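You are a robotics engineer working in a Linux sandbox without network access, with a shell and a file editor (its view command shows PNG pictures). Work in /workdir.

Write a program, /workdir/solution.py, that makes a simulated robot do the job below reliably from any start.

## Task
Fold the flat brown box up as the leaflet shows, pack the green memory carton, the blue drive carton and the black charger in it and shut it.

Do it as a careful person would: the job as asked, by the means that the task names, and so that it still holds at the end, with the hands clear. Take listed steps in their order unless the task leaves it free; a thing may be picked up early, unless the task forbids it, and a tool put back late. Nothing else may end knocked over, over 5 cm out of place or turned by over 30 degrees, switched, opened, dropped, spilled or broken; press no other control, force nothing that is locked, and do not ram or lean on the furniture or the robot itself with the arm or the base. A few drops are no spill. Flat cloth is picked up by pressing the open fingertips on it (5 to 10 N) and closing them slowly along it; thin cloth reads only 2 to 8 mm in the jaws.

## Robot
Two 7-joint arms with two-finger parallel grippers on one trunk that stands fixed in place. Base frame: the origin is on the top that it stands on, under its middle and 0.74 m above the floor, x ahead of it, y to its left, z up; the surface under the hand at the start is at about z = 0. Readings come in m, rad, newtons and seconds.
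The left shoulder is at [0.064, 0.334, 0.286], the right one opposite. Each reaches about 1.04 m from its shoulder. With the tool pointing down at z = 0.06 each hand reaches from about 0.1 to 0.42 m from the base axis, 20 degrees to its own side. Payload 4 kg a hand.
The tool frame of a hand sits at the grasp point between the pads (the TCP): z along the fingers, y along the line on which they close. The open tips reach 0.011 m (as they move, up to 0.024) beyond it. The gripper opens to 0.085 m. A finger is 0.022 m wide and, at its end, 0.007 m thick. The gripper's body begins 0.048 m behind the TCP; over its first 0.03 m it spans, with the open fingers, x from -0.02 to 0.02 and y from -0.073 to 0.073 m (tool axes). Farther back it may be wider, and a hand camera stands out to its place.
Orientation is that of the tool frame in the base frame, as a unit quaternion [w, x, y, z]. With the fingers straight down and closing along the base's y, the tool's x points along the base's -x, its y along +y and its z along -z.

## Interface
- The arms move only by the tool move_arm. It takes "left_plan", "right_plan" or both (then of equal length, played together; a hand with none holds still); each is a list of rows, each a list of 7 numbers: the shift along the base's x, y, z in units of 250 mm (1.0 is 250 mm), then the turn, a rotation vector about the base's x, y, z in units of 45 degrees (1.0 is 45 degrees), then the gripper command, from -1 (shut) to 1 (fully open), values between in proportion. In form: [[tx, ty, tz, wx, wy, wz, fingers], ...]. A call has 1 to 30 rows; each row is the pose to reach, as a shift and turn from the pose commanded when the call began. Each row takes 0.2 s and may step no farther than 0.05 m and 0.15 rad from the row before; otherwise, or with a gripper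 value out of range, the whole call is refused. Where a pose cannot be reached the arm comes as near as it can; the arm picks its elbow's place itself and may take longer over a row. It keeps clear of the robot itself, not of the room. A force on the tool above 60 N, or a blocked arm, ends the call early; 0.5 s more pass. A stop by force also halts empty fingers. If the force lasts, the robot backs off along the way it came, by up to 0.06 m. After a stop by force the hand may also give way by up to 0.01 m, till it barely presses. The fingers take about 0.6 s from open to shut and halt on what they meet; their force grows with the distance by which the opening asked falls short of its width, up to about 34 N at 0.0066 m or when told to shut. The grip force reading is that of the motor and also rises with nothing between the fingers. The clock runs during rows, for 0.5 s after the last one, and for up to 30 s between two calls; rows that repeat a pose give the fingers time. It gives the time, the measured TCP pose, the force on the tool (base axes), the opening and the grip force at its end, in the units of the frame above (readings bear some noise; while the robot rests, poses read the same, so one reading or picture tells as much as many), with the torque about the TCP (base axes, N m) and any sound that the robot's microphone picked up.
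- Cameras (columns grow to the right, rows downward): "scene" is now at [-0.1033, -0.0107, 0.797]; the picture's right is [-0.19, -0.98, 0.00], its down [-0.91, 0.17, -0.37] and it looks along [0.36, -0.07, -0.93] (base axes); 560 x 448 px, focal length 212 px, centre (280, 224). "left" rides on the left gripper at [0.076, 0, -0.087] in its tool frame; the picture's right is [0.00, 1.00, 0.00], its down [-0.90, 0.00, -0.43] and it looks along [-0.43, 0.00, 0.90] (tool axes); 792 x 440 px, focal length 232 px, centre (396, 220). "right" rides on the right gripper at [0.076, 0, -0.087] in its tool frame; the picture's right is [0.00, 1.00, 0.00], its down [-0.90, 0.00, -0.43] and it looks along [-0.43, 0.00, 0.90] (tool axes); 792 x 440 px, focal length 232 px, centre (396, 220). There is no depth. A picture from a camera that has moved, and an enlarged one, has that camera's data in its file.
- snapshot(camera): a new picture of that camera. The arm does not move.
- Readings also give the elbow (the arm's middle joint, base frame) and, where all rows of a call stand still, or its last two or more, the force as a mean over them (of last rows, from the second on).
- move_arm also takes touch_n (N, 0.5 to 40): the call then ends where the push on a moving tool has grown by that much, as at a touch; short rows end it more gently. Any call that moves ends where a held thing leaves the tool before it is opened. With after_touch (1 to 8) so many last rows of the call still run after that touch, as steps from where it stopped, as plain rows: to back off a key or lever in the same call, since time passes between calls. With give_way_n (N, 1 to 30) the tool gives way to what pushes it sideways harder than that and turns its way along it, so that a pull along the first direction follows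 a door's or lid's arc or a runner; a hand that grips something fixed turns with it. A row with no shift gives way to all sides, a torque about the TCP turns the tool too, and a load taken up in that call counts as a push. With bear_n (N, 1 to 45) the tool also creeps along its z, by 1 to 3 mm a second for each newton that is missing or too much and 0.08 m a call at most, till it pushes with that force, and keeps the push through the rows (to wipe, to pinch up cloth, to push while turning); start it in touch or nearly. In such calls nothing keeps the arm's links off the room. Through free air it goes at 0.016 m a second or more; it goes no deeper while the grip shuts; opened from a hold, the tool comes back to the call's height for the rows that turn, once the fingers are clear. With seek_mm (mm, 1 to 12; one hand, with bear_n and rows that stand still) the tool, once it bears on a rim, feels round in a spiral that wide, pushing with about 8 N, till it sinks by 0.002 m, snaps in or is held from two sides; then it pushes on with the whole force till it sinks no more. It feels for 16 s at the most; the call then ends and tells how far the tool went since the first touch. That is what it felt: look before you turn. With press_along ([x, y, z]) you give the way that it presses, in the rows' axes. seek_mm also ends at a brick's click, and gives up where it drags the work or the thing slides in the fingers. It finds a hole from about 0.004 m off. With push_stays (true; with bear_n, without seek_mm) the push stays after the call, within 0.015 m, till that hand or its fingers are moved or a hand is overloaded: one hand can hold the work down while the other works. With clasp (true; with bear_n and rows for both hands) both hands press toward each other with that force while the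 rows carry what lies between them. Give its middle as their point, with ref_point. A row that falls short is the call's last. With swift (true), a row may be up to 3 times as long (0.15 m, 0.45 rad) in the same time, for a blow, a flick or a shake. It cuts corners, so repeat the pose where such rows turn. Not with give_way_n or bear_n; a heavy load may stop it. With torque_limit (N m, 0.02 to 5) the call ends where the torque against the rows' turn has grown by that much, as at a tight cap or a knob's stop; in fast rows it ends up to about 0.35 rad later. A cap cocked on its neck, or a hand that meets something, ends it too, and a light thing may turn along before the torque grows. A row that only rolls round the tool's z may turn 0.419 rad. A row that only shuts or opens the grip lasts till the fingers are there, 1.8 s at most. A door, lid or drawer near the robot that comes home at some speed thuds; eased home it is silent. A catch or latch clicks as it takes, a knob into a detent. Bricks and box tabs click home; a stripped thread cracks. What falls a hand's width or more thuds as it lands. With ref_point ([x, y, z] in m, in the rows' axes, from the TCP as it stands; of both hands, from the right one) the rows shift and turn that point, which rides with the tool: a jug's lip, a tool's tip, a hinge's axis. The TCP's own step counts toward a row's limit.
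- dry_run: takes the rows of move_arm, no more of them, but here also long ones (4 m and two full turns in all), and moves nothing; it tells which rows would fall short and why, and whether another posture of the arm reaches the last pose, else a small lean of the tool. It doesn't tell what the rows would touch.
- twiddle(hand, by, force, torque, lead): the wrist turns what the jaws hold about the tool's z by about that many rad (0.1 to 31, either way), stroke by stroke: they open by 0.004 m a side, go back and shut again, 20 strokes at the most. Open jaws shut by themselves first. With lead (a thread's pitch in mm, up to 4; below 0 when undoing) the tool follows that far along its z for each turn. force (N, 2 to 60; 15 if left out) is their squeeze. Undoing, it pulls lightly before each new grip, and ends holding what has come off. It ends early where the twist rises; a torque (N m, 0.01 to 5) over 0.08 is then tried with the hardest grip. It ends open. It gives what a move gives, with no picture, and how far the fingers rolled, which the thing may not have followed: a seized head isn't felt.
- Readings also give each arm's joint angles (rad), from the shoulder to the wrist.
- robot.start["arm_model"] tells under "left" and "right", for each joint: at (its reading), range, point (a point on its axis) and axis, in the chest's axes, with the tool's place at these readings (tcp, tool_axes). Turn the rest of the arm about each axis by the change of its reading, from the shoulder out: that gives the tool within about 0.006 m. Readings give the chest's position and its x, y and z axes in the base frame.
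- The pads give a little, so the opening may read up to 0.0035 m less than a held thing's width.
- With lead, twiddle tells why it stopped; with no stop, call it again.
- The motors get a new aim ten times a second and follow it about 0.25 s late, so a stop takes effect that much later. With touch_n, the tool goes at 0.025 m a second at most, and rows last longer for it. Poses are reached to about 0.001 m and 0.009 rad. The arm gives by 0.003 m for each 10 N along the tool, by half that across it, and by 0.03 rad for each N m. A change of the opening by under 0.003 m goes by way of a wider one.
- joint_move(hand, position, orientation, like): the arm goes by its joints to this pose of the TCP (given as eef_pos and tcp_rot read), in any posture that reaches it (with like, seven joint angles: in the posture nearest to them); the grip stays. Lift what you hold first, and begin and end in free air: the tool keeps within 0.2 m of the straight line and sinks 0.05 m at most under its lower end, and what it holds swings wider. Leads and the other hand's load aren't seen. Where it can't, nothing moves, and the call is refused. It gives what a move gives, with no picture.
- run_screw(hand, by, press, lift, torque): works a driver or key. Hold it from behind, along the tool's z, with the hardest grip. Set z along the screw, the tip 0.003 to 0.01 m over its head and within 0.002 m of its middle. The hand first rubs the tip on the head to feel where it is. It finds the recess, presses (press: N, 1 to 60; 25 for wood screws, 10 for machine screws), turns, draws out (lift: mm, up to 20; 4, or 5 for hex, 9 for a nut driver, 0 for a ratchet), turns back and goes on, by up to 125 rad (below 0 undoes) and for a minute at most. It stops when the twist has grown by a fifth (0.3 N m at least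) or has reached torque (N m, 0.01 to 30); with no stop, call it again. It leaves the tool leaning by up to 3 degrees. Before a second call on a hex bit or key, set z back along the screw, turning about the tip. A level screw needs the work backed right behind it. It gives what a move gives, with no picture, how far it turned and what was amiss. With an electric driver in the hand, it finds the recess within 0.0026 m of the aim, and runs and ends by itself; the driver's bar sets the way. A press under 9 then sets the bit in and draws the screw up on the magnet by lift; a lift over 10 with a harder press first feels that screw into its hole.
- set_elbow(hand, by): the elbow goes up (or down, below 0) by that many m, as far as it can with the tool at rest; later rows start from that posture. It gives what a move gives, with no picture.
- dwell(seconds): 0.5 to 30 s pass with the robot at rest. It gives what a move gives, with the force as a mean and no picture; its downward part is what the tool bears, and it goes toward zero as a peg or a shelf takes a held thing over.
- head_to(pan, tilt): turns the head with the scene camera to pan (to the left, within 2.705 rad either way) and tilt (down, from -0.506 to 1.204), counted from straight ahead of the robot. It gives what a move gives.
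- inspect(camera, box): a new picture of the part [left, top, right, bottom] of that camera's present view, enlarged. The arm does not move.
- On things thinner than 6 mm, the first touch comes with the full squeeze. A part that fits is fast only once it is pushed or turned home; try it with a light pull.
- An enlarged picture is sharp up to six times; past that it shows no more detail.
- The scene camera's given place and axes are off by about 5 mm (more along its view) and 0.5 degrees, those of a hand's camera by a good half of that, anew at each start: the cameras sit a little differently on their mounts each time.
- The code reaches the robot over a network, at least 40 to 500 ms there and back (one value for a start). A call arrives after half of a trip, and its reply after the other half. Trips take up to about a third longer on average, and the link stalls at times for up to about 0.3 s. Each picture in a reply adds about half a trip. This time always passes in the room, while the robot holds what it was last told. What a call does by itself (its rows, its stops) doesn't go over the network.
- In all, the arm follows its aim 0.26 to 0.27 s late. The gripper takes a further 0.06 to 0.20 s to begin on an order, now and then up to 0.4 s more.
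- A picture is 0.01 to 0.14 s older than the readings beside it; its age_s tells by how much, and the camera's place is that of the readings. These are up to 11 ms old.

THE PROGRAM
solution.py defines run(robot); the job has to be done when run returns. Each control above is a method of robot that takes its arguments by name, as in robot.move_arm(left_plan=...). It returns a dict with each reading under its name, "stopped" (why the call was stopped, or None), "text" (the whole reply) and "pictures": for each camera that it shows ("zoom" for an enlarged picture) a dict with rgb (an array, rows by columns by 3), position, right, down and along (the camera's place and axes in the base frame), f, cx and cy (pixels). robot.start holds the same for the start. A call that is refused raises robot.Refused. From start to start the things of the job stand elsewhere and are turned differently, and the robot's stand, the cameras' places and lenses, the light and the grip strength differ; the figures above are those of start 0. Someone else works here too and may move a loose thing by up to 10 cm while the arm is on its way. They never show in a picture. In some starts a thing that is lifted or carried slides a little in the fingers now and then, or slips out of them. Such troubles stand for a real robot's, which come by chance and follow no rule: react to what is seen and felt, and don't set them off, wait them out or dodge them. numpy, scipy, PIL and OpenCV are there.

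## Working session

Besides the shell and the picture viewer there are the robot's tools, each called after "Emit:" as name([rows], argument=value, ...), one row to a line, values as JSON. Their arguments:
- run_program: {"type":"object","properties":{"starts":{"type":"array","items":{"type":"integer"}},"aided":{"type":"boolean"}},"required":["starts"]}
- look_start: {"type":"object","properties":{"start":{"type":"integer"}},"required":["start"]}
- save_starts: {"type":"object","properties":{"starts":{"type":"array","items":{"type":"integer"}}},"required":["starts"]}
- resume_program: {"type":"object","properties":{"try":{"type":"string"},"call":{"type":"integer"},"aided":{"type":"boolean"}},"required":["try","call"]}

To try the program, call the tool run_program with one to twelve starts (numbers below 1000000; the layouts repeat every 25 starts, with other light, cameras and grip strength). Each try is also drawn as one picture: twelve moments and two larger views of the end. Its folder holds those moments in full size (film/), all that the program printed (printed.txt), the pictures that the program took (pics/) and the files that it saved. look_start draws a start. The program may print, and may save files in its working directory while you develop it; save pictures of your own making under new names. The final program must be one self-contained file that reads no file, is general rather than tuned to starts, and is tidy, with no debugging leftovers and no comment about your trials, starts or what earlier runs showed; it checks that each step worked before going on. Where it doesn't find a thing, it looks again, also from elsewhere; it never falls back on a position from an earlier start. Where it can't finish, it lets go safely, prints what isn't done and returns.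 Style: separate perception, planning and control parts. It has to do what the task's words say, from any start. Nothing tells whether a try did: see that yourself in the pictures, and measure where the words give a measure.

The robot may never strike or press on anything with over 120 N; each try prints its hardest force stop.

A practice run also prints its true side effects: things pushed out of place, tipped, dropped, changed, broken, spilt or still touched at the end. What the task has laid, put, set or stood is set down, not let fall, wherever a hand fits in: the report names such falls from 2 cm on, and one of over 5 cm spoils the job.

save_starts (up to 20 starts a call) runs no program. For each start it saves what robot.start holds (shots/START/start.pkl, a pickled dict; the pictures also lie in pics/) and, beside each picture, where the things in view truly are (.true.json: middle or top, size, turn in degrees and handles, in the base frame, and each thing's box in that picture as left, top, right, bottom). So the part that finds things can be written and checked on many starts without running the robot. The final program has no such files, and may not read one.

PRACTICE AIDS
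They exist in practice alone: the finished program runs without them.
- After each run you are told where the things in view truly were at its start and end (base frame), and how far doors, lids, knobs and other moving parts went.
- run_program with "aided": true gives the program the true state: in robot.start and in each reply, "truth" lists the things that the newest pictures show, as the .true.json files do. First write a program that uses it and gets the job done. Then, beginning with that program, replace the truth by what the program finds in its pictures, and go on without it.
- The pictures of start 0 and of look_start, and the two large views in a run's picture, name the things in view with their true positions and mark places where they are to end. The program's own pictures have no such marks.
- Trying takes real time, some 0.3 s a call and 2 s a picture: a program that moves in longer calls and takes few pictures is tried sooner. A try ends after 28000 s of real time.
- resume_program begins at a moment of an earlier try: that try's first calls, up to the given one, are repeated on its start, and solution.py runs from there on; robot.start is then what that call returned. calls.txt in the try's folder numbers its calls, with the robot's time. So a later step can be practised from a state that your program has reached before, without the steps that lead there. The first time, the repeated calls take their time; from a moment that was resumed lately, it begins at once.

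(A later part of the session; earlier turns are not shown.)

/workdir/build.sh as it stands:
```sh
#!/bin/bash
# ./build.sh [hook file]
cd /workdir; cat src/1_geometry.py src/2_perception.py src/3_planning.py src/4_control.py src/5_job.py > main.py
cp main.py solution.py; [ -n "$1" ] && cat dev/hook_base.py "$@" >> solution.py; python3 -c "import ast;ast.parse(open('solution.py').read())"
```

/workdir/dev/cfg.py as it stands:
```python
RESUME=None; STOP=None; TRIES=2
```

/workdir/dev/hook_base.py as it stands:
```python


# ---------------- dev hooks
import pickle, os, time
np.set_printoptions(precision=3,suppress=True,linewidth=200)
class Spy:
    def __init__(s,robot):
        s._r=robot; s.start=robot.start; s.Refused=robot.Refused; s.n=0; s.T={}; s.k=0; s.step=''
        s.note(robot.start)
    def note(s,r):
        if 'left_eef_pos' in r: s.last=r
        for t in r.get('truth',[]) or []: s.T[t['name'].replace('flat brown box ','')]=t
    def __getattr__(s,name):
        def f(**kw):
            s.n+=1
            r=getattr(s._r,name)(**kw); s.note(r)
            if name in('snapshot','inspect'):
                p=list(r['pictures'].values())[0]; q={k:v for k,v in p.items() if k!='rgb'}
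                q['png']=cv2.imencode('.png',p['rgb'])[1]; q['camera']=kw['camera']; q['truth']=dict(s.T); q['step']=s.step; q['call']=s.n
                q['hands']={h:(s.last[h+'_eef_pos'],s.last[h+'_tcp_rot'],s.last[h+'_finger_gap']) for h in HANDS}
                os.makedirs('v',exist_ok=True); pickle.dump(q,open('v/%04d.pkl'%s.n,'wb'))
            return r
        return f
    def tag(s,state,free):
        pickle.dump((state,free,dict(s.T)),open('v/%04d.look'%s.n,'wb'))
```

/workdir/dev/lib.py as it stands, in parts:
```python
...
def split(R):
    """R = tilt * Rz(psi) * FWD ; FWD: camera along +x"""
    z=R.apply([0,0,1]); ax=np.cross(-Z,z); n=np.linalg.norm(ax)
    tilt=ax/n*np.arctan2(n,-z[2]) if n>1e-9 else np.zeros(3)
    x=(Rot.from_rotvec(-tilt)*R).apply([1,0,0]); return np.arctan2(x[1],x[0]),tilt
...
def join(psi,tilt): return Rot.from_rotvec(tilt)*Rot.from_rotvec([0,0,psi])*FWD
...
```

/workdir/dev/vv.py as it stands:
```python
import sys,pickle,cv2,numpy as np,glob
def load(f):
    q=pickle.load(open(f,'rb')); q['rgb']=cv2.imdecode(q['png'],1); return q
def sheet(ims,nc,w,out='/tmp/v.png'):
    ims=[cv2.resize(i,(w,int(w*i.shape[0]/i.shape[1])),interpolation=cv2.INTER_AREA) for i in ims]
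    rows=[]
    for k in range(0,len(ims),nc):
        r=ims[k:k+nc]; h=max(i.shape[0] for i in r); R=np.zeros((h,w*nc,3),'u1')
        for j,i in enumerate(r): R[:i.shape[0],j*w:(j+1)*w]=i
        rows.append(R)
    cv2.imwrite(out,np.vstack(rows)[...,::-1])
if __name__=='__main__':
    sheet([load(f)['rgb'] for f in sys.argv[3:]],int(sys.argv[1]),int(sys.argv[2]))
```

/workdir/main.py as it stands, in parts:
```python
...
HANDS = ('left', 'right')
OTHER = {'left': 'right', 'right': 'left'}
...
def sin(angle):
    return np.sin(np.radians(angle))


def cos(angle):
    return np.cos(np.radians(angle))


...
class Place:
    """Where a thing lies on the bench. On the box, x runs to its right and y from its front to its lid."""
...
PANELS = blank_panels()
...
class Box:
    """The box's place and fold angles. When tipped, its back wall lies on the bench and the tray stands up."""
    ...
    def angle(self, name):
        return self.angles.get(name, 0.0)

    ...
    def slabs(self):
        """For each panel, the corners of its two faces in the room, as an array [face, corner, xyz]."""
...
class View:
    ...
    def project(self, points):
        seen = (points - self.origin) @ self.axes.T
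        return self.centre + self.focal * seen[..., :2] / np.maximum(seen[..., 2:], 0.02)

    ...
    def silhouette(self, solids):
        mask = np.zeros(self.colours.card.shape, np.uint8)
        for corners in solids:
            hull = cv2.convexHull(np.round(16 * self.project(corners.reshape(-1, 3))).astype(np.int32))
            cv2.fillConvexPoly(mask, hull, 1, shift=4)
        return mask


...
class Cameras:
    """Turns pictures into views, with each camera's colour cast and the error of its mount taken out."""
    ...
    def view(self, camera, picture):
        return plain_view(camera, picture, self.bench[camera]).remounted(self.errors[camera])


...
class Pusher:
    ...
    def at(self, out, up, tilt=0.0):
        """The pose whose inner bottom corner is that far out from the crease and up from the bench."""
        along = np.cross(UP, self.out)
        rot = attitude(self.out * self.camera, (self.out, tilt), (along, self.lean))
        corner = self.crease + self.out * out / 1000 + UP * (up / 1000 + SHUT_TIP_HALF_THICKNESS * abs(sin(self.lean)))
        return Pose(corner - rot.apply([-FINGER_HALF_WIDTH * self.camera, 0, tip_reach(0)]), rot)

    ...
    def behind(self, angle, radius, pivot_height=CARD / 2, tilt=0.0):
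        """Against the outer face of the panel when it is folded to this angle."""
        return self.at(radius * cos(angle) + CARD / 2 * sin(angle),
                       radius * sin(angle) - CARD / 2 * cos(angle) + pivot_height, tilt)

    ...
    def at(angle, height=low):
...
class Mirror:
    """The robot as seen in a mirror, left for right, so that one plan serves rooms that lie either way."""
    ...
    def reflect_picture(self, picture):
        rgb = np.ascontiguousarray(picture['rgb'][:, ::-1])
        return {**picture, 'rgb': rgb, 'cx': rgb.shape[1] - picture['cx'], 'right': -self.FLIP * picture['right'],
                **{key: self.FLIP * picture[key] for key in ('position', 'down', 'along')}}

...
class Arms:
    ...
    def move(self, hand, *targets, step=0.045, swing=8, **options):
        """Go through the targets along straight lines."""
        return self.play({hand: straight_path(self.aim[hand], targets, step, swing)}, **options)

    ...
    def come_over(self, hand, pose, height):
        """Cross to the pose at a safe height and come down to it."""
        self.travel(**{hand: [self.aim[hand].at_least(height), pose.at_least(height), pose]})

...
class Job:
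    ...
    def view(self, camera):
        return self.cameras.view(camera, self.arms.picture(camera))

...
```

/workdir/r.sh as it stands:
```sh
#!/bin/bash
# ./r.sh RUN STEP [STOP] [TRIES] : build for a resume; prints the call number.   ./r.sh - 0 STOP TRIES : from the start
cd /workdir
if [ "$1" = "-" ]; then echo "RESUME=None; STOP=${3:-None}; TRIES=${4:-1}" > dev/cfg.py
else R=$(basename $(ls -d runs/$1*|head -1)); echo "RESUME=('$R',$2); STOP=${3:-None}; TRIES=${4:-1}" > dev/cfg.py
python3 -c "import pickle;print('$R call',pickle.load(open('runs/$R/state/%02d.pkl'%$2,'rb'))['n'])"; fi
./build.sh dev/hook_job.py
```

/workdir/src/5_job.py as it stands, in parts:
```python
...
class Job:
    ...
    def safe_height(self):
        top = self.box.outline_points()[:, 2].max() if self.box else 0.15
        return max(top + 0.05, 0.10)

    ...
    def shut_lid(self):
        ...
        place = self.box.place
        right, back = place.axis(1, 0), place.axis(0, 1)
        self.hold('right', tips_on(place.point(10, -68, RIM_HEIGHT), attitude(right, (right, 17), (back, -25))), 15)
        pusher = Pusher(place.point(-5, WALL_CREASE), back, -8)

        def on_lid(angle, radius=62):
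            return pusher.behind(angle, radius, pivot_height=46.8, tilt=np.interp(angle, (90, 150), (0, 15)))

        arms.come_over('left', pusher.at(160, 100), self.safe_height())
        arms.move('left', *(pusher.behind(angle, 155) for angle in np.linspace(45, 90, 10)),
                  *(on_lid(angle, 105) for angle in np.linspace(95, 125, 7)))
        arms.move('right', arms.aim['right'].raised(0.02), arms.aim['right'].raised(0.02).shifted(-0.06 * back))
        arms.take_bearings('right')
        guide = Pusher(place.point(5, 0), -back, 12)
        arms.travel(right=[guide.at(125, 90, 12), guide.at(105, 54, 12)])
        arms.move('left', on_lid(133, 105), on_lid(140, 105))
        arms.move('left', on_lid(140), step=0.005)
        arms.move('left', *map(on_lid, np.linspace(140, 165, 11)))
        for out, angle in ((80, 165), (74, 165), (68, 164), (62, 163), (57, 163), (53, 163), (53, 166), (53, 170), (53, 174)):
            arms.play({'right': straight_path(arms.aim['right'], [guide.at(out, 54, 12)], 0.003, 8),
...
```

Emit:
run_program(starts=[7], aided=true)

```text
start 7: the program ran to its end; ended at 846 s after 499 calls; force stops 0; side effects: none; picture: runs/056_start7/film.png
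truly, at the start (base frame, m): flat brown box middle [0.209, 0.06, 0.002], turned 96.0 degrees; green memory carton middle [0.183, -0.207, 0.009], turned -156.0 degrees; flat brown box inside top [0.207, 0.06, 0.003], turned 96.0 degrees; blue drive carton middle [0.061, -0.209, 0.009], turned -80.0 degrees; black charger middle [0.19, 0.451, 0.012], turned -146.0 degrees; flat brown box left front ear middle [0.313, -0.053, 0.002], turned to -0.0 degrees (shut 90.0, open 0.0); flat brown box inner wall middle [0.349, 0.075, 0.002], turned to -0.0 degrees (shut 90.0, open 0.0); flat brown box wall top middle [0.324, 0.072, 0.002], turned to -0.0 degrees (shut 90.0, open 0.0); flat brown box left side middle [0.222, -0.063, 0.002], turned to 0.0 degrees (shut 90.0, open 0.0); flat brown box front wall middle [0.298, 0.07, 0.002], turned to -0.0 degrees (shut 90.0, open 0.0); flat brown box right front ear middle [0.287, 0.193, 0.002], turned to -0.0 degrees (shut 90.0, open 0.0)
truly, at the end (base frame, m): flat brown box middle [0.249, -0.121, 0.002], turned 1.0 degrees; green memory carton middle [0.193, -0.121, 0.012], turned -179.0 degrees; flat brown box inside top [0.249, -0.12, 0.003], turned 1.0 degrees; blue drive carton middle [0.25, -0.123, 0.012], turned -179.0 degrees; black charger middle [0.304, -0.121, 0.015], turned 1.0 degrees; flat brown box wall top middle [0.25, -0.185, 0.047], turned to 88.5 degrees (shut 90.0, open 0.0); flat brown box front wall middle [0.25, -0.188, 0.024], turned to 89.3 degrees (shut 90.0, open 0.0); flat brown box inner wall middle [0.25, -0.181, 0.025], turned to 90.6 degrees (shut 90.0, open 0.0); flat brown box lid flap middle [0.247, 0.089, 0.106], turned to 62.0 degrees (shut 90.0, open 0.0); flat brown box right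 side middle [0.351, -0.12, 0.024], turned to 90.3 degrees (shut 90.0, open 0.0); flat brown box right lid wing middle [0.345, 0.031, 0.073], turned to 89.5 degrees (shut 90.0, open 0.0); flat brown box right back ear middle [0.325, -0.057, 0.024], turned to 88.1 degrees (shut 90.0, open 0.0); flat brown box lid middle [0.248, 0.036, 0.057], turned to -1.9 degrees (shut 90.0, open 0.0); flat brown box left side middle [0.148, -0.122, 0.024], turned to 89.2 degrees (shut 90.0, open 0.0); screw rack middle [0.19, -0.455, 0.007], turned 90.0 degrees; flat brown box back wall middle [0.249, -0.036, 0.014], turned to 32.3 degrees (shut 90.0, open 0.0)
truly, parts that move: flat brown box left front ear turns from 90 (shut) to 0 (open) degrees: -0 at the start, -0.3 to 148.2 on the way, 89.6 at the end; flat brown box inner wall turns from 90 (shut) to 0 (open) degrees: -0 at the start, -4.6 to 109.7 on the way, 90.6 at the end; flat brown box wall top turns from 90 (shut) to 0 (open) degrees: -0 at the start, -0 to 98.6 on the way, 88.5 at the end; flat brown box left side turns from 90 (shut) to 0 (open) degrees: 0 at the start, 0 to 134.3 on the way, 89.2 at the end; flat brown box front wall turns from 90 (shut) to 0 (open) degrees: -0 at the start, -0.1 to 91.8 on the way, 89.3 at the end; flat brown box right front ear turns from 90 (shut) to 0 (open) degrees: -0 at the start, -0.4 to 149.9 on the way, 89.6 at the end; flat brown box right side turns from 90 (shut) to 0 (open) degrees: 0 at the start, 0 to 134.3 on the way, 90.3 at the end; flat brown box right back ear turns from 90 (shut) to 0 (open) degrees: 0 at the start, -0.4 to 152.1 on the way, 88.1 at the end
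0.3, -0.1], 'right': [1.7, 0.5, 3.3, 0.0, -0.2, -0.0], 'scene': [0.4, 7.6, 6.8, 0.3, 0.1, 0.1]}
[2] #19 t30 r26 g the blank within reach
bring the blank within reach: the black charger is not in the fingers
  #32 look (208,60,95.9) err -0.7,-0.4,-0.1
  #46 look (208,60,95.9) err -0.7,-0.3,-0.1
  #60 look (208,60,95.9) err -0.7,-0.5,-0.1
  #75 look (236,0,89.7) err -1.1,-0.5,-0.3
[3] #76 t120 r106 fold up the right side
  #101 look (236,0,89.9) err -1.2,-0.7,-0.1 rs 80/80
[4] #102 t168 r150 fold up the left side
  #127 look (236,0,89.7) err -0.9,-0.7,-0.3 ls 81/80
[5] #128 t216 r196 d in the right front ear
  #145 look (236,1,89.8) err -0.7,-0.1,-0.2 rs 77/77 rfe 86/87
[6] #146 t249 r225 ld in the right back ear
  #163 look (236,1,89.8) err -0.6,-0.1,-0.2 rs 77/76 rbe 87/87
[7] #164 t283 r255 ld in the left front ear
  #181 look (237,0,89.8) err -0.4,-0.6,-0.2 ls 77/76 lfe 85/86
[8] #182 t316 r280 old in the left back ear
  #199 look (236,0,89.8) err -0.5,-0.6,-0.2 ls 76/74 lbe 86/85 rfe 86/74
[9] #200 t350 r308 raise the front wall
  #203 look (237,0,89.8) err -0.5,-0.7,-0.2 rfe 86/74
  #216 look (245,-37,-0.0) err -0.9,-0.2,-0.0 ls 76/74 rs 73/80 rfe 86/74
  #245 look (244,-37,-0.2) err -0.6,-0.2,-0.2 fw 49/51 wt 14/11 iw 2/-0
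[10] #246 t430 r377 r wall over and latch it
  #286 look (245,-38,-0.0) err 0.3,-0.9,-0.0 fw 91/89
[11] #287 t496 r434 fold up the back wall
  #290 look (245,-38,-0.1) err 0.2,-1.0,-0.1
  #303 look (249,-121,0.2) err 0.0,-0.5,0.2
  #324 look (249,-120,-0.0) bw 37/38 tilt 38
[12] #325 t559 r500 fold the right lid wing
  #352 look (249,-121,-0.1) rlw 92/90 tilt 38
[13] #353 t606 r547 fold the left lid wing
  #374 look (250,-119,-0.3) llw 89/90 tilt 38
[14] #375 t647 r589 fold the lid flap
  #400 look (250,-119,-0.2) lf 71/71 tilt 38
[15] #401 t691 r635 tand the box on its base
  #412 look (250,-121,0.4) err -0.2,-0.8,0.4 bw 35/37 l 3/-0
[16] #413 t710 r655  the green memory carton
  #416 look (250,-121,0.4) err -0.2,-0.8,0.4 bw 34/37 l 3/-0
[17] #426 t728 r674 ck the blue drive carton
  #431 look (250,-121,0.4) err -0.1,-0.8,0.4 bw 34/37 l 3/-0
  #434 look (250,-121,0.4) err -0.1,-0.8,0.4 bw 34/37 l 3/-0
[18] #444 t753 r702 pack the black charger
  #449 look (250,-121,0.4) err 0.7,-0.8,0.4 bw 34/37 l 3/-0
  #452 look (250,-121,0.4) err 0.7,-0.8,0.4 bw 34/37 l 3/-0
[19] #463 t784 r736 shut the lid
  #468 look (250,-121,0.4) err 0.6,-0.7,0.4 bw 34/37 l 3/-0
  #499 look (244,-13,4.4) err -5.1,108.2,3.4 bw 5/38 l 96/-2 lf 87/62
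DONE t846
```

```bash
cd /workdir && ls runs/056_start7/v | tail -12 | tr '\n' ' '; tail -38 runs/056_start7/calls.txt | tr '\n' ';'; python3 dev/vv.py 3 560 $(ls runs/056_start7/v/*.pkl | tail -8 | head -8 | sed -n '1p;2p;3p;4p;5p;6p')
```

```text
0452.pkl 0454.pkl 0466.pkl 0467.pkl 0468.look 0468.pkl 0472.pkl 0473.pkl 0497.pkl 0498.pkl 0499.look 0499.pkl 462 782.5 s move_arm;463 783.5 s dwell;464 787.3 s move_arm;465 788.2 s joint_move;466 788.3 s inspect;467 788.4 s snapshot;468 788.6 s snapshot;469 792.0 s move_arm;470 794.0 s move_arm;471 794.8 s move_arm;472 794.8 s inspect;473 795.0 s snapshot;474 799.1 s move_arm;475 803.3 s move_arm;476 804.5 s move_arm;477 808.3 s move_arm;478 809.3 s move_arm;479 811.7 s move_arm;480 814.5 s move_arm;481 817.1 s move_arm;482 818.1 s move_arm;483 819.3 s move_arm;484 820.5 s move_arm;485 821.5 s move_arm;486 822.5 s move_arm;487 823.3 s move_arm;488 824.1 s move_arm;489 824.9 s move_arm;490 827.3 s move_arm;491 829.7 s move_arm;492 838.3 s dwell;493 840.1 s move_arm;494 843.8 s move_arm;495 844.7 s joint_move;496 845.6 s joint_move;497 845.7 s inspect;498 845.9 s snapshot;499 846.0 s snapshot;
```

View /tmp/v.png

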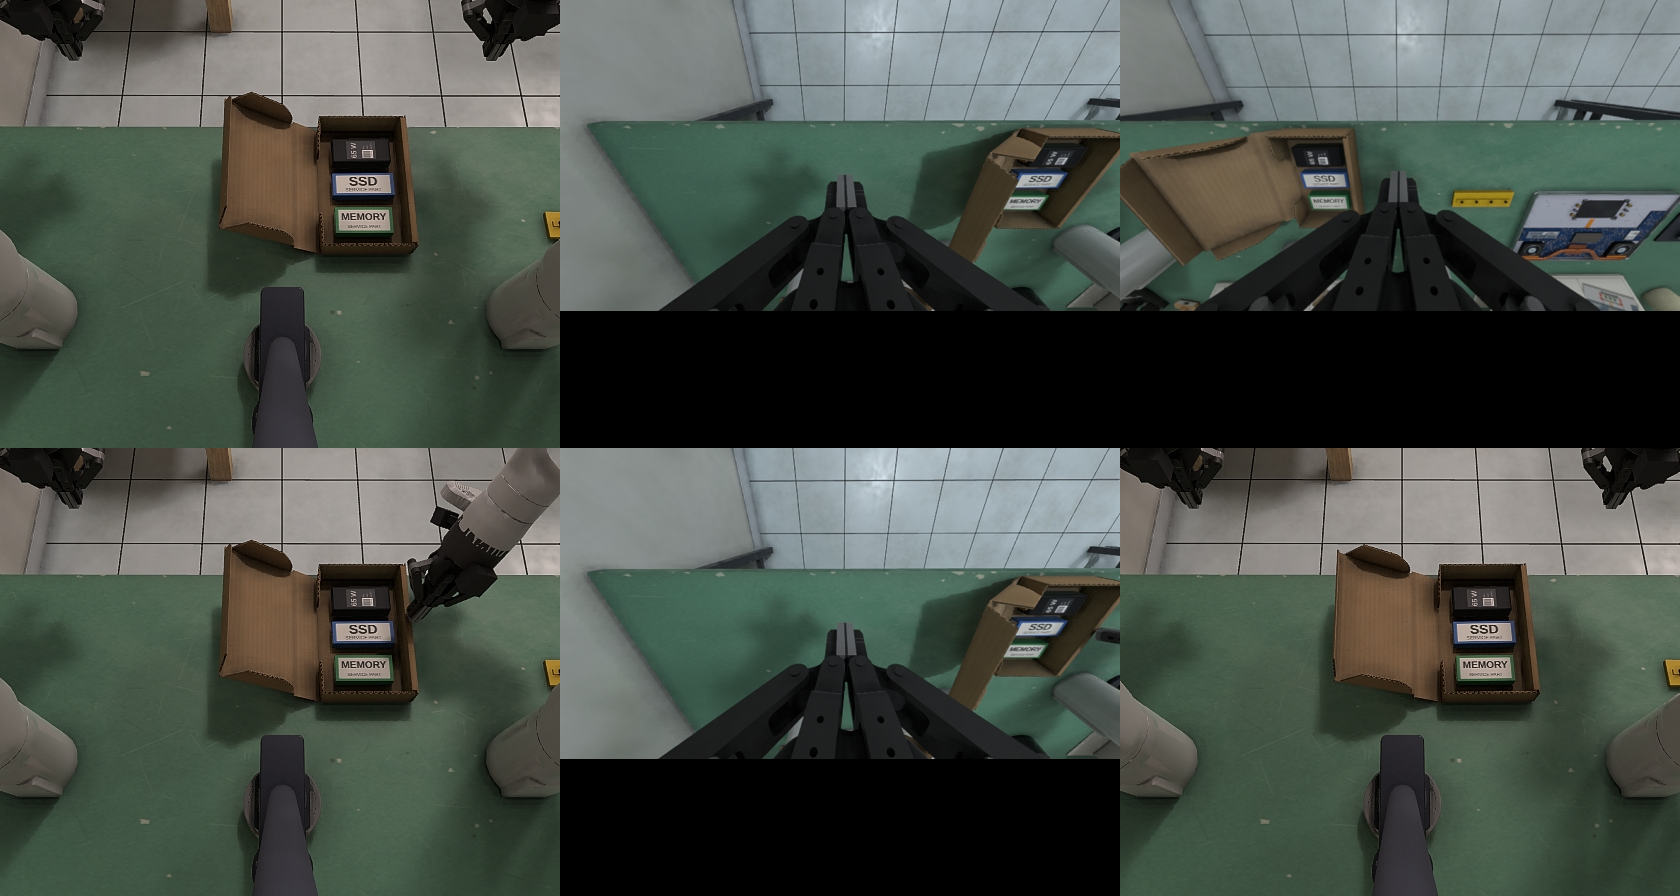

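```bash
cd /workdir && cat dev/exp_tuck.py; grep -n "def shut" -A32 dev/ops.py
```

```text
import sys; sys.path.insert(0,'/workdir/dev')
from ops import *
N=('back wall','lid','lid flap','right lid wing','left lid wing')
def run(robot):
    b=Rob(robot); b.g['left']=b.g['right']=-1; b.snap('scene'); B=where(b); b.loose=True
    h='left'; at=corner_pose(B,B.V(0,1),B.V(1,0),B.P(-5,66.4,0),8,1,0)
    def p2(a,r=62): return at(r*cd(a)+1.5*sd(a),r*sd(a)+46.8-1.5*cd(a),15)
    def st(t): print(t,end=' '); brief(b,*N); t=b.truth()['flat brown box']; print(mean(b,'left'),b.F('right'),t['centre'],t['yaw'],b.r.get('heard',''))
    rt=corner_pose(B,B.V(0,-1),B.V(1,0),B.P(5,0,0),12,1,12)
    b.travel(right=[rt(115,90),rt(105,54)]); print('clear',clearance(rt(54,52),p2(168)),clearance(rt(54,52),p2(180)))
    for a0,a1 in((140,155),(155,165)):
        b.play({h:[p2(a) for a in np.linspace(a0,a1,6)]}); st(a1)
    b.snap('scene')
    for d,a in((80,165),(74,165),(68,164),(62,163),(57,163),(53,163),(53,166),(53,170),(53,174)):
        b.play({'right':b.line('right',[rt(d,54)],0.003),'left':[p2(a)]}); st((d,a))
    b.via('right',[rt(80,58),rt(120,100)],step=0.01); st('away')
    for a in (178,182,186):
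        b.via(h,[p2(a)],step=0.003); st(a)
    b.r=robot.dwell(seconds=8); b.go(h,b.cmd[h][0]+Z*0.02,step=0.004); st('up'); lift(b,h,0.1); st('off');b.r=robot.dwell(seconds=20); st('later')
```

```bash
cd /workdir && ls -d runs/04[4-8]*; cat runs/047_start7/solution.py | cut -c1-260; tail -22 runs/047_start7/printed.txt | cut -c1-200
```

```text
runs/044_start7
runs/045_start7
runs/046_start7
runs/047_start7
runs/048_start7
import sys; sys.path.insert(0,'/workdir/dev')
from ops import *
N=('back wall','lid','lid flap','right lid wing','left lid wing')
def run(robot):
    b=Rob(robot); b.g['left']=b.g['right']=-1; b.snap('scene'); B=lid_frame(b)
    out=B.V(0,1); at=corner_pose(B,out,B.V(1,0),B.P(0,234.7,0),12,1,0); b.travel(left=[at(44,150)])
    table_fold(b,'left',at,36.3,out,125,'lid flap',r=28,pre=16); unhold(b,'right',0.14)
    h='right'
    b.travel(left=[([0.33,0.25,0.25],FWD,-1)])
    b.travel(right=[tray_pose(B,1,43,0.04,90)]); b.via(h,[tray_pose(B,1,43,0.04)]); b.via(h,[tray_pose(B,1,43,0)])
    b.play({h:[tray_pose(B,1,t,0) for t in np.linspace(40,0,8)]})
    b.via(h,[tray_pose(B,1,0,0.04)]); p=tray_pose(B,1,0,0.04,30); b.via(h,[p,(p[0]+Z*0.07,)]); b.snap('scene'); tell(b)
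    B=where(b)
    hold(b,h,B.P(10,-68,48.3),leanR(0,17,-25),15,up=0.06)
    h='left'; at=corner_pose(B,B.V(0,1),B.V(1,0),B.P(-5,66.4,0),8,1,0)
    def p1(a,r=155): return at(r*cd(a)+1.5*sd(a),r*sd(a)+1.5)
    def p2(a,r=105): return at(r*cd(a)+1.5*sd(a)-1,r*sd(a)+46.8-1.5*cd(a),np.interp(a,[90,150],[0,15]))
    p=at(150,105,0); b.travel(left=[(p[0]+Z*0.08,p[1],-1),p])
    for f,a0,a1 in((p1,45,90),(p2,95,140)):
        b.play({h:[f(a) for a in np.linspace(a0,a1,10)]}); print(a1,end=' '); brief(b,*N); print(mean(b,h),b.r.get('heard',''))
    b.snap('scene'); tell(b)
    unhold(b,'right',0.01); b.go('right',b.cmd['right'][0]+B.V(0,-0.05)); tell(b)
    for r in (95,80,65):
        b.via(h,[p2(140,r)],step=0.005); print(r,end=' '); brief(b,*N); print(mean(b,h))
    b.snap('scene'); tell(b)
d 33.3 f 5.0; d 29.3 f 13.2; d 28.2 f 17.0; lf=44.5; [ 1.5 15.5  9.7] lf=88.2; [-1.9  4.2 16.7] lf=112.7; [-1.9 -3.4 16.7] lf=57.7; 
 [0.257, -0.121, 0.002] 2.0 0 bw=40 iw=88.7 lbe=87.2 llw=88.3 ls=89.2 lid=-0.2 lf=57.7 rbe=87.7 rlw=92.2 rs=90.1 wt=90.4
90 bw=85.2 l=5.9 lf=57.7 rlw=92.2 llw=88.3; [-0.4  1.1  1.1] 
140 bw=90.6 l=48.6 lf=50.5 rlw=92.2 llw=88.3; [-3.   6.1  3.6] 
 [0.252, -0.117, 0.002] 10.0 0 bw=90.6 iw=88.7 lbe=90 llw=88.3 ls=89.2 lid=48.7 lf=50.2 rbe=90 rlw=92.2 rs=90.1
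 [0.254, -0.122, 0.002] 10.0 0 bw=90.5 iw=88.7 lbe=90 llw=88.3 ls=89.2 lid=48.2 lf=52.9 rbe=90 rlw=92.2 rs=90.1
95 bw=90.5 l=47.5 lf=53 rlw=92.2 llw=88.3; [0.1 0.  1.3]
80 bw=90.5 l=44.7 lf=53.1 rlw=92.2 llw=88.3; [-0.1  1.2  0.9]
65 bw=90.5 l=44.3 lf=53.2 rlw=92.2 llw=88.3; [1.  0.1 1.1]
 [0.255, -0.126, 0.002] 10.0 0 bw=90.5 iw=88.7 lbe=90 llw=88.3 ls=89.2 lid=44 lf=53.2 rbe=90 rlw=92.2 rs=90.1
```

```bash
cd /workdir && python3 - <<'E'
p='src/5_job.py'; s=open(p).read()
s=s.replace("""        arms.come_over('left', pusher.at(160, 100), self.safe_height())
        arms.move('left', *(pusher.behind(angle, 155) for angle in np.linspace(45, 90, 10)),
                  *(on_lid(angle, 105) for angle in np.linspace(95, 125, 7)))
""","""        def at_lid_end(angle, off=0.0):
            return pusher.at(169 * cos(angle) + 1.5 + off, 169 * sin(angle) - 16)

        start = self.box.angle('back wall')
        arms.come_over('left', at_lid_end(start, off=25), self.safe_height())
        arms.move('left', at_lid_end(start), step=0.008)
        arms.move('left', *map(at_lid_end, np.linspace(start, 90, 14)),
                  *(on_lid(angle, 105) for angle in np.linspace(95, 125, 7)))
""")
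open(p,'w').write(s)
p='dev/hook_base.py'; s=open(p).read()
s=s.replace("r=getattr(s._r,name)(**kw); s.note(r)\n","""r=getattr(s._r,name)(**kw); s.note(r)
            if 'left_eef_pos' in r:
                fr=sys._getframe(1); names=[]
                while fr:
                    if isinstance(fr.f_locals.get('self'),Job): names.append('%s:%d'%(fr.f_code.co_name,fr.f_lineno))
                    fr=fr.f_back
                hs=[h for h in HANDS if h+'_plan' in kw] or HANDS; t=s.T.get('flat brown box',{})
                open('log.txt','a').write('%d %s %s '%(s.n,name[:4],names[0] if names else '')+' '.join('%s%s F%s g%.1f'%(h[0],np.round(1000*np.array(r[h+'_eef_pos'])).astype(int).tolist(),np.round(r[h+'_ft_force']).astype(int).tolist(),1000*r[h+'_finger_gap']) for h in hs).replace(', ',',')+' %s %s'%((r['stopped'] or '')[:70],r.get('heard') or '')+' | %s %s '%(t.get('centre','')[:2],t.get('yaw'))+' '.join('%s=%.0f'%(''.join(w[0] for w in n.split()),v['now']) for n,v in s.T.items() if 'now' in v and n in PANELS and abs(v['now']-s.old.get(n,0))>1.5)+'\\n')
                s.old.update({n:v['now'] for n,v in s.T.items() if 'now' in v and abs(v['now']-s.old.get(n,0))>1.5})
""").replace("import pickle, os, time","import pickle, os, time, sys").replace("s.k=0;","s.k=0; s.old={};")
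open(p,'w').write(s)
E
./r.sh 056 19; sed -n 19,33p runs/056_start7/calls.txt | tr '\n' ';'; python3 dev/vv.py 3 560 runs/056_start7/v/00{21,30,31}.pkl
```

```text
056_start7 call 463
19 30.2 s dwell;20 37.5 s move_arm;21 37.6 s snapshot;22 39.2 s move_arm;23 41.2 s move_arm;24 42.9 s move_arm;25 48.3 s move_arm;26 49.1 s move_arm;27 50.3 s move_arm;28 52.1 s move_arm;29 52.9 s joint_move;30 53.0 s inspect;31 53.1 s snapshot;32 53.3 s snapshot;33 59.4 s move_arm;
```

View /tmp/v.png

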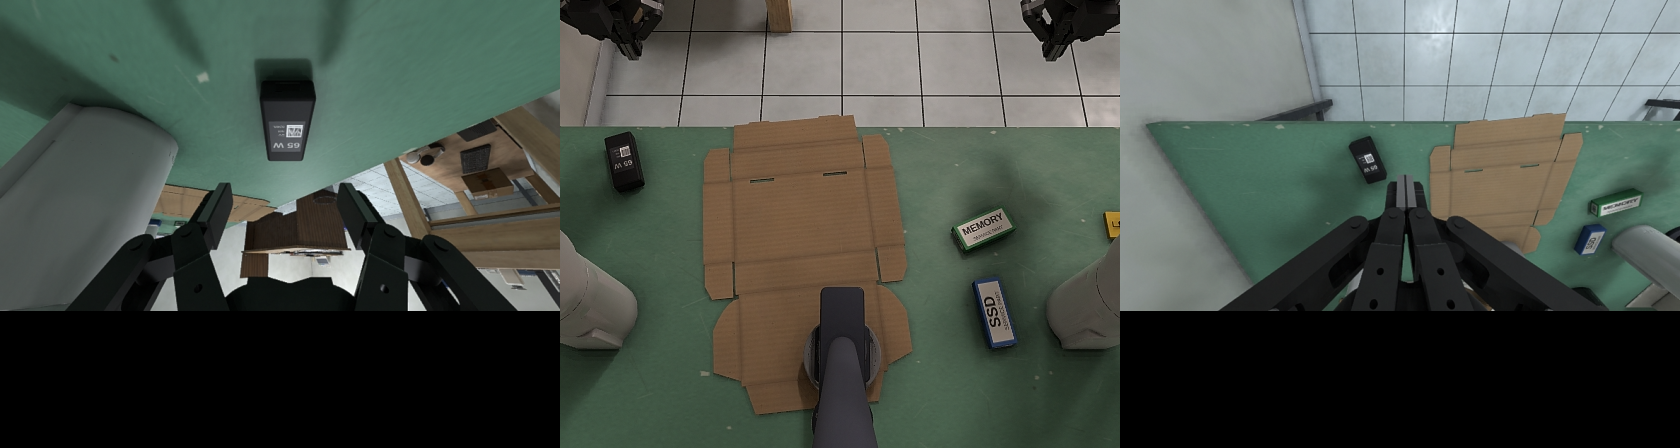

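Emit:
resume_program(try="056_start7", call=463, aided=true)

```text
start 7: the program ran to its end; ended at 800 s after 11 calls; force stops 0; side effects: none; picture: runs/057_start7/film.png
truly, at the start (base frame, m): flat brown box middle [0.209, 0.06, 0.002], turned 96.0 degrees; green memory carton middle [0.183, -0.207, 0.009], turned -156.0 degrees; flat brown box inside top [0.207, 0.06, 0.003], turned 96.0 degrees; blue drive carton middle [0.061, -0.209, 0.009], turned -80.0 degrees; black charger middle [0.19, 0.451, 0.012], turned -146.0 degrees; flat brown box left front ear middle [0.313, -0.053, 0.002], turned to -0.0 degrees (shut 90.0, open 0.0); flat brown box inner wall middle [0.349, 0.075, 0.002], turned to -0.0 degrees (shut 90.0, open 0.0); flat brown box wall top middle [0.324, 0.072, 0.002], turned to -0.0 degrees (shut 90.0, open 0.0); flat brown box left side middle [0.222, -0.063, 0.002], turned to 0.0 degrees (shut 90.0, open 0.0); flat brown box front wall middle [0.298, 0.07, 0.002], turned to -0.0 degrees (shut 90.0, open 0.0); flat brown box right front ear middle [0.287, 0.193, 0.002], turned to -0.0 degrees (shut 90.0, open 0.0)
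truly, at the end (base frame, m): flat brown box middle [0.265, -0.115, 0.002], turned -13.0 degrees; green memory carton middle [0.194, -0.116, 0.012], turned 180.0 degrees; flat brown box inside top [0.265, -0.113, 0.003], turned -13.0 degrees; blue drive carton middle [0.25, -0.121, 0.012], turned -179.0 degrees; black charger middle [0.303, -0.115, 0.015], turned 0.0 degrees; flat brown box right front ear middle [0.334, -0.195, 0.034], turned to 91.3 degrees (shut 90.0, open 0.0); flat brown box inner wall middle [0.247, -0.193, 0.049], turned to 58.1 degrees (shut 90.0, open 0.0); flat brown box lid flap middle [0.308, 0.077, 0.124], turned to 56.2 degrees (shut 90.0, open 0.0); flat brown box wall top middle [0.243, -0.212, 0.035], turned to 50.4 degrees (shut 90.0, open 0.0); flat brown box right side middle [0.373, -0.139, 0.022], turned to 65.3 degrees (shut 90.0, open 0.0); flat brown box front wall middle [0.246, -0.196, 0.017], turned to 42.5 degrees (shut 90.0, open 0.0); flat brown box right back ear middle [0.364, -0.072, 0.033], turned to 88.4 degrees (shut 90.0, open 0.0); flat brown box left front ear middle [0.174, -0.162, 0.029], turned to 83.9 degrees (shut 90.0, open 0.0); flat brown box lid middle [0.298, 0.032, 0.067], turned to -0.2 degrees (shut 90.0, open 0.0); flat brown box right lid wing middle [0.391, 0.002, 0.082], turned to 89.2 degrees (shut 90.0, open 0.0); flat brown box left lid wing middle [0.201, 0.045, 0.082], turned to 89.5 degrees (shut 90.0, open 0.0)
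truly, parts that move: flat brown box left front ear turns from 90 (shut) to 0 (open) degrees: -0 at the start, -1.4 to 146.7 on the way, 83.9 at the end; flat brown box inner wall turns from 90 (shut) to 0 (open) degrees: -0 at the start, -3.6 to 109.8 on the way, 58.1 at the end; flat brown box wall top turns from 90 (shut) to 0 (open) degrees: -0 at the start, -0 to 98.3 on the way, 50.4 at the end; flat brown box left side turns from 90 (shut) to 0 (open) degrees: 0 at the start, 0 to 135 on the way, 78.3 at the end; flat brown box front wall turns from 90 (shut) to 0 (open) degrees: -0 at the start, -0.1 to 91.4 on the way, 42.5 at the end; flat brown box right front ear turns from 90 (shut) to 0 (open) degrees: -0 at the start, -0 to 151.2 on the way, 91.3 at the end; flat brown box right side turns from 90 (shut) to 0 (open) degrees: 0 at the start, 0 to 133.3 on the way, 65.3 at the end; flat brown box right back ear turns from 90 (shut) to 0 (open) degrees: 0 at the start, -0.2 to 153.1 on the way, 88.4 at the end
[19] #464 t786 r1 shut the lid
  #469 look (264,-118,-12.3) err -0.7,-2.7,0.7 fw 91/42 wt 90/48 iw 90/58 bw 35/38 l 4/-0 lf 71/56 rs 90/63
shut the lid: the right hand did not find the card where it meant to hold it
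FAILED at 19
```

```bash
cd /workdir && cat > dev/looks.py <<'E'
import sys; sys.path.insert(0,'/workdir'); sys.path.insert(0,'/workdir/dev')
from main import *
import vv,glob,pickle,os,time
def load_look(f):
    st,free,T=pickle.load(open(f,'rb')); n=int(os.path.basename(f)[:4]); d=os.path.dirname(f)
    C=Cameras.__new__(Cameras); C.bench,C.errors=st['cam']; V=[]; P=[]
    for k in (n-2,n-1,n):
        p=vv.load('%s/%04d.pkl'%(d,k)); cam=p['camera']
        if st['mir']: p=Mirror.reflect_picture(Mirror,p); cam=OTHER.get(cam,cam)
        V.append(C.view(cam,p)); P.append(p)
    mir=st['mir']; t=T.get('flat brown box'); tb=None
    if t:
        sw=lambda n: n.replace('left','#').replace('right','left').replace('#','right') if mir else n
        tb=Box(Place(t['centre'][0],-t['centre'][1] if mir else t['centre'][1],180-t['yaw'] if mir else t['yaw']),{sw(n):v['now'] for n,v in T.items() if 'now' in v and sw(n) in PANELS})
    return V,P,Box(Place(*st['box'][:3]),*st['box'][3:]),free,tb,T,st
def draw(V,P,box):
    out=[]
    for v,p in zip(V,P):
        im=np.ascontiguousarray((255*(p['rgb']/255)**.7).astype('u1'))
        for s in box.slabs().values(): cv2.polylines(im,[np.round(v.project(s[1])*16).astype('i4')],True,(255,0,255),1,cv2.LINE_AA,4)
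        out.append(im)
    return out
if __name__=='__main__':
    ims=[]
    for f in sys.argv[1:]:
        V,P,b,*_=load_look(f); ims+=draw(V,P,b)
    vv.sheet(ims,3,600)
E
cat > /tmp/t4.py <<'E'
import sys; sys.path.insert(0,'/workdir/dev')
from looks import *
def mismatch(views,box):
    wrong=total=0
    for v in views:
        s=v.silhouette(box.slabs().values()); k=lambda n:np.ones((2*n+1,)*2,np.uint8)
        outer=cv2.dilate(s,k(9))>cv2.dilate(s,k(3)); inner=cv2.erode(s,k(3))>cv2.erode(s,k(9))
        wrong+=(v.colours.card&outer).sum()+(v.colours.bench&inner).sum(); total+=(v.colours.votes[outer|inner]!=0).sum()
    return wrong/max(total,1)
for f in sorted(glob.glob('runs/05[567]_start7/v/*.look'))[::1]:
    V,P,b,free,tb,T,st=load_look(f); print(f[5:8],f[-9:-5],'%.3f'%mismatch(V,b),end=' | ')
E
./build.sh; python3 /tmp/t4.py; python3 dev/looks.py runs/056_start7/v/0{199,245,400}.look
```

```text
055 0128 0.250 | 055 0131 0.251 | 055 0143 0.027 | 056 0032 0.000 | 056 0046 0.000 | 056 0060 0.000 | 056 0075 0.000 | 056 0101 0.000 | 056 0127 0.000 | 056 0145 0.000 | 056 0163 0.000 | 056 0181 0.000 | 056 0199 0.000 | 056 0203 0.000 | 056 0216 0.000 | 056 0245 0.001 | 056 0286 0.001 | 056 0290 0.000 | 056 0303 0.000 | 056 0324 0.000 | 056 0352 0.001 | 056 0374 0.000 | 056 0400 0.000 | 056 0412 0.000 | 056 0416 0.000 | 056 0431 0.000 | 056 0434 0.000 | 056 0449 0.000 | 056 0452 0.000 | 056 0468 0.000 | 056 0499 0.275 | 057 0469 0.154 | 
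```

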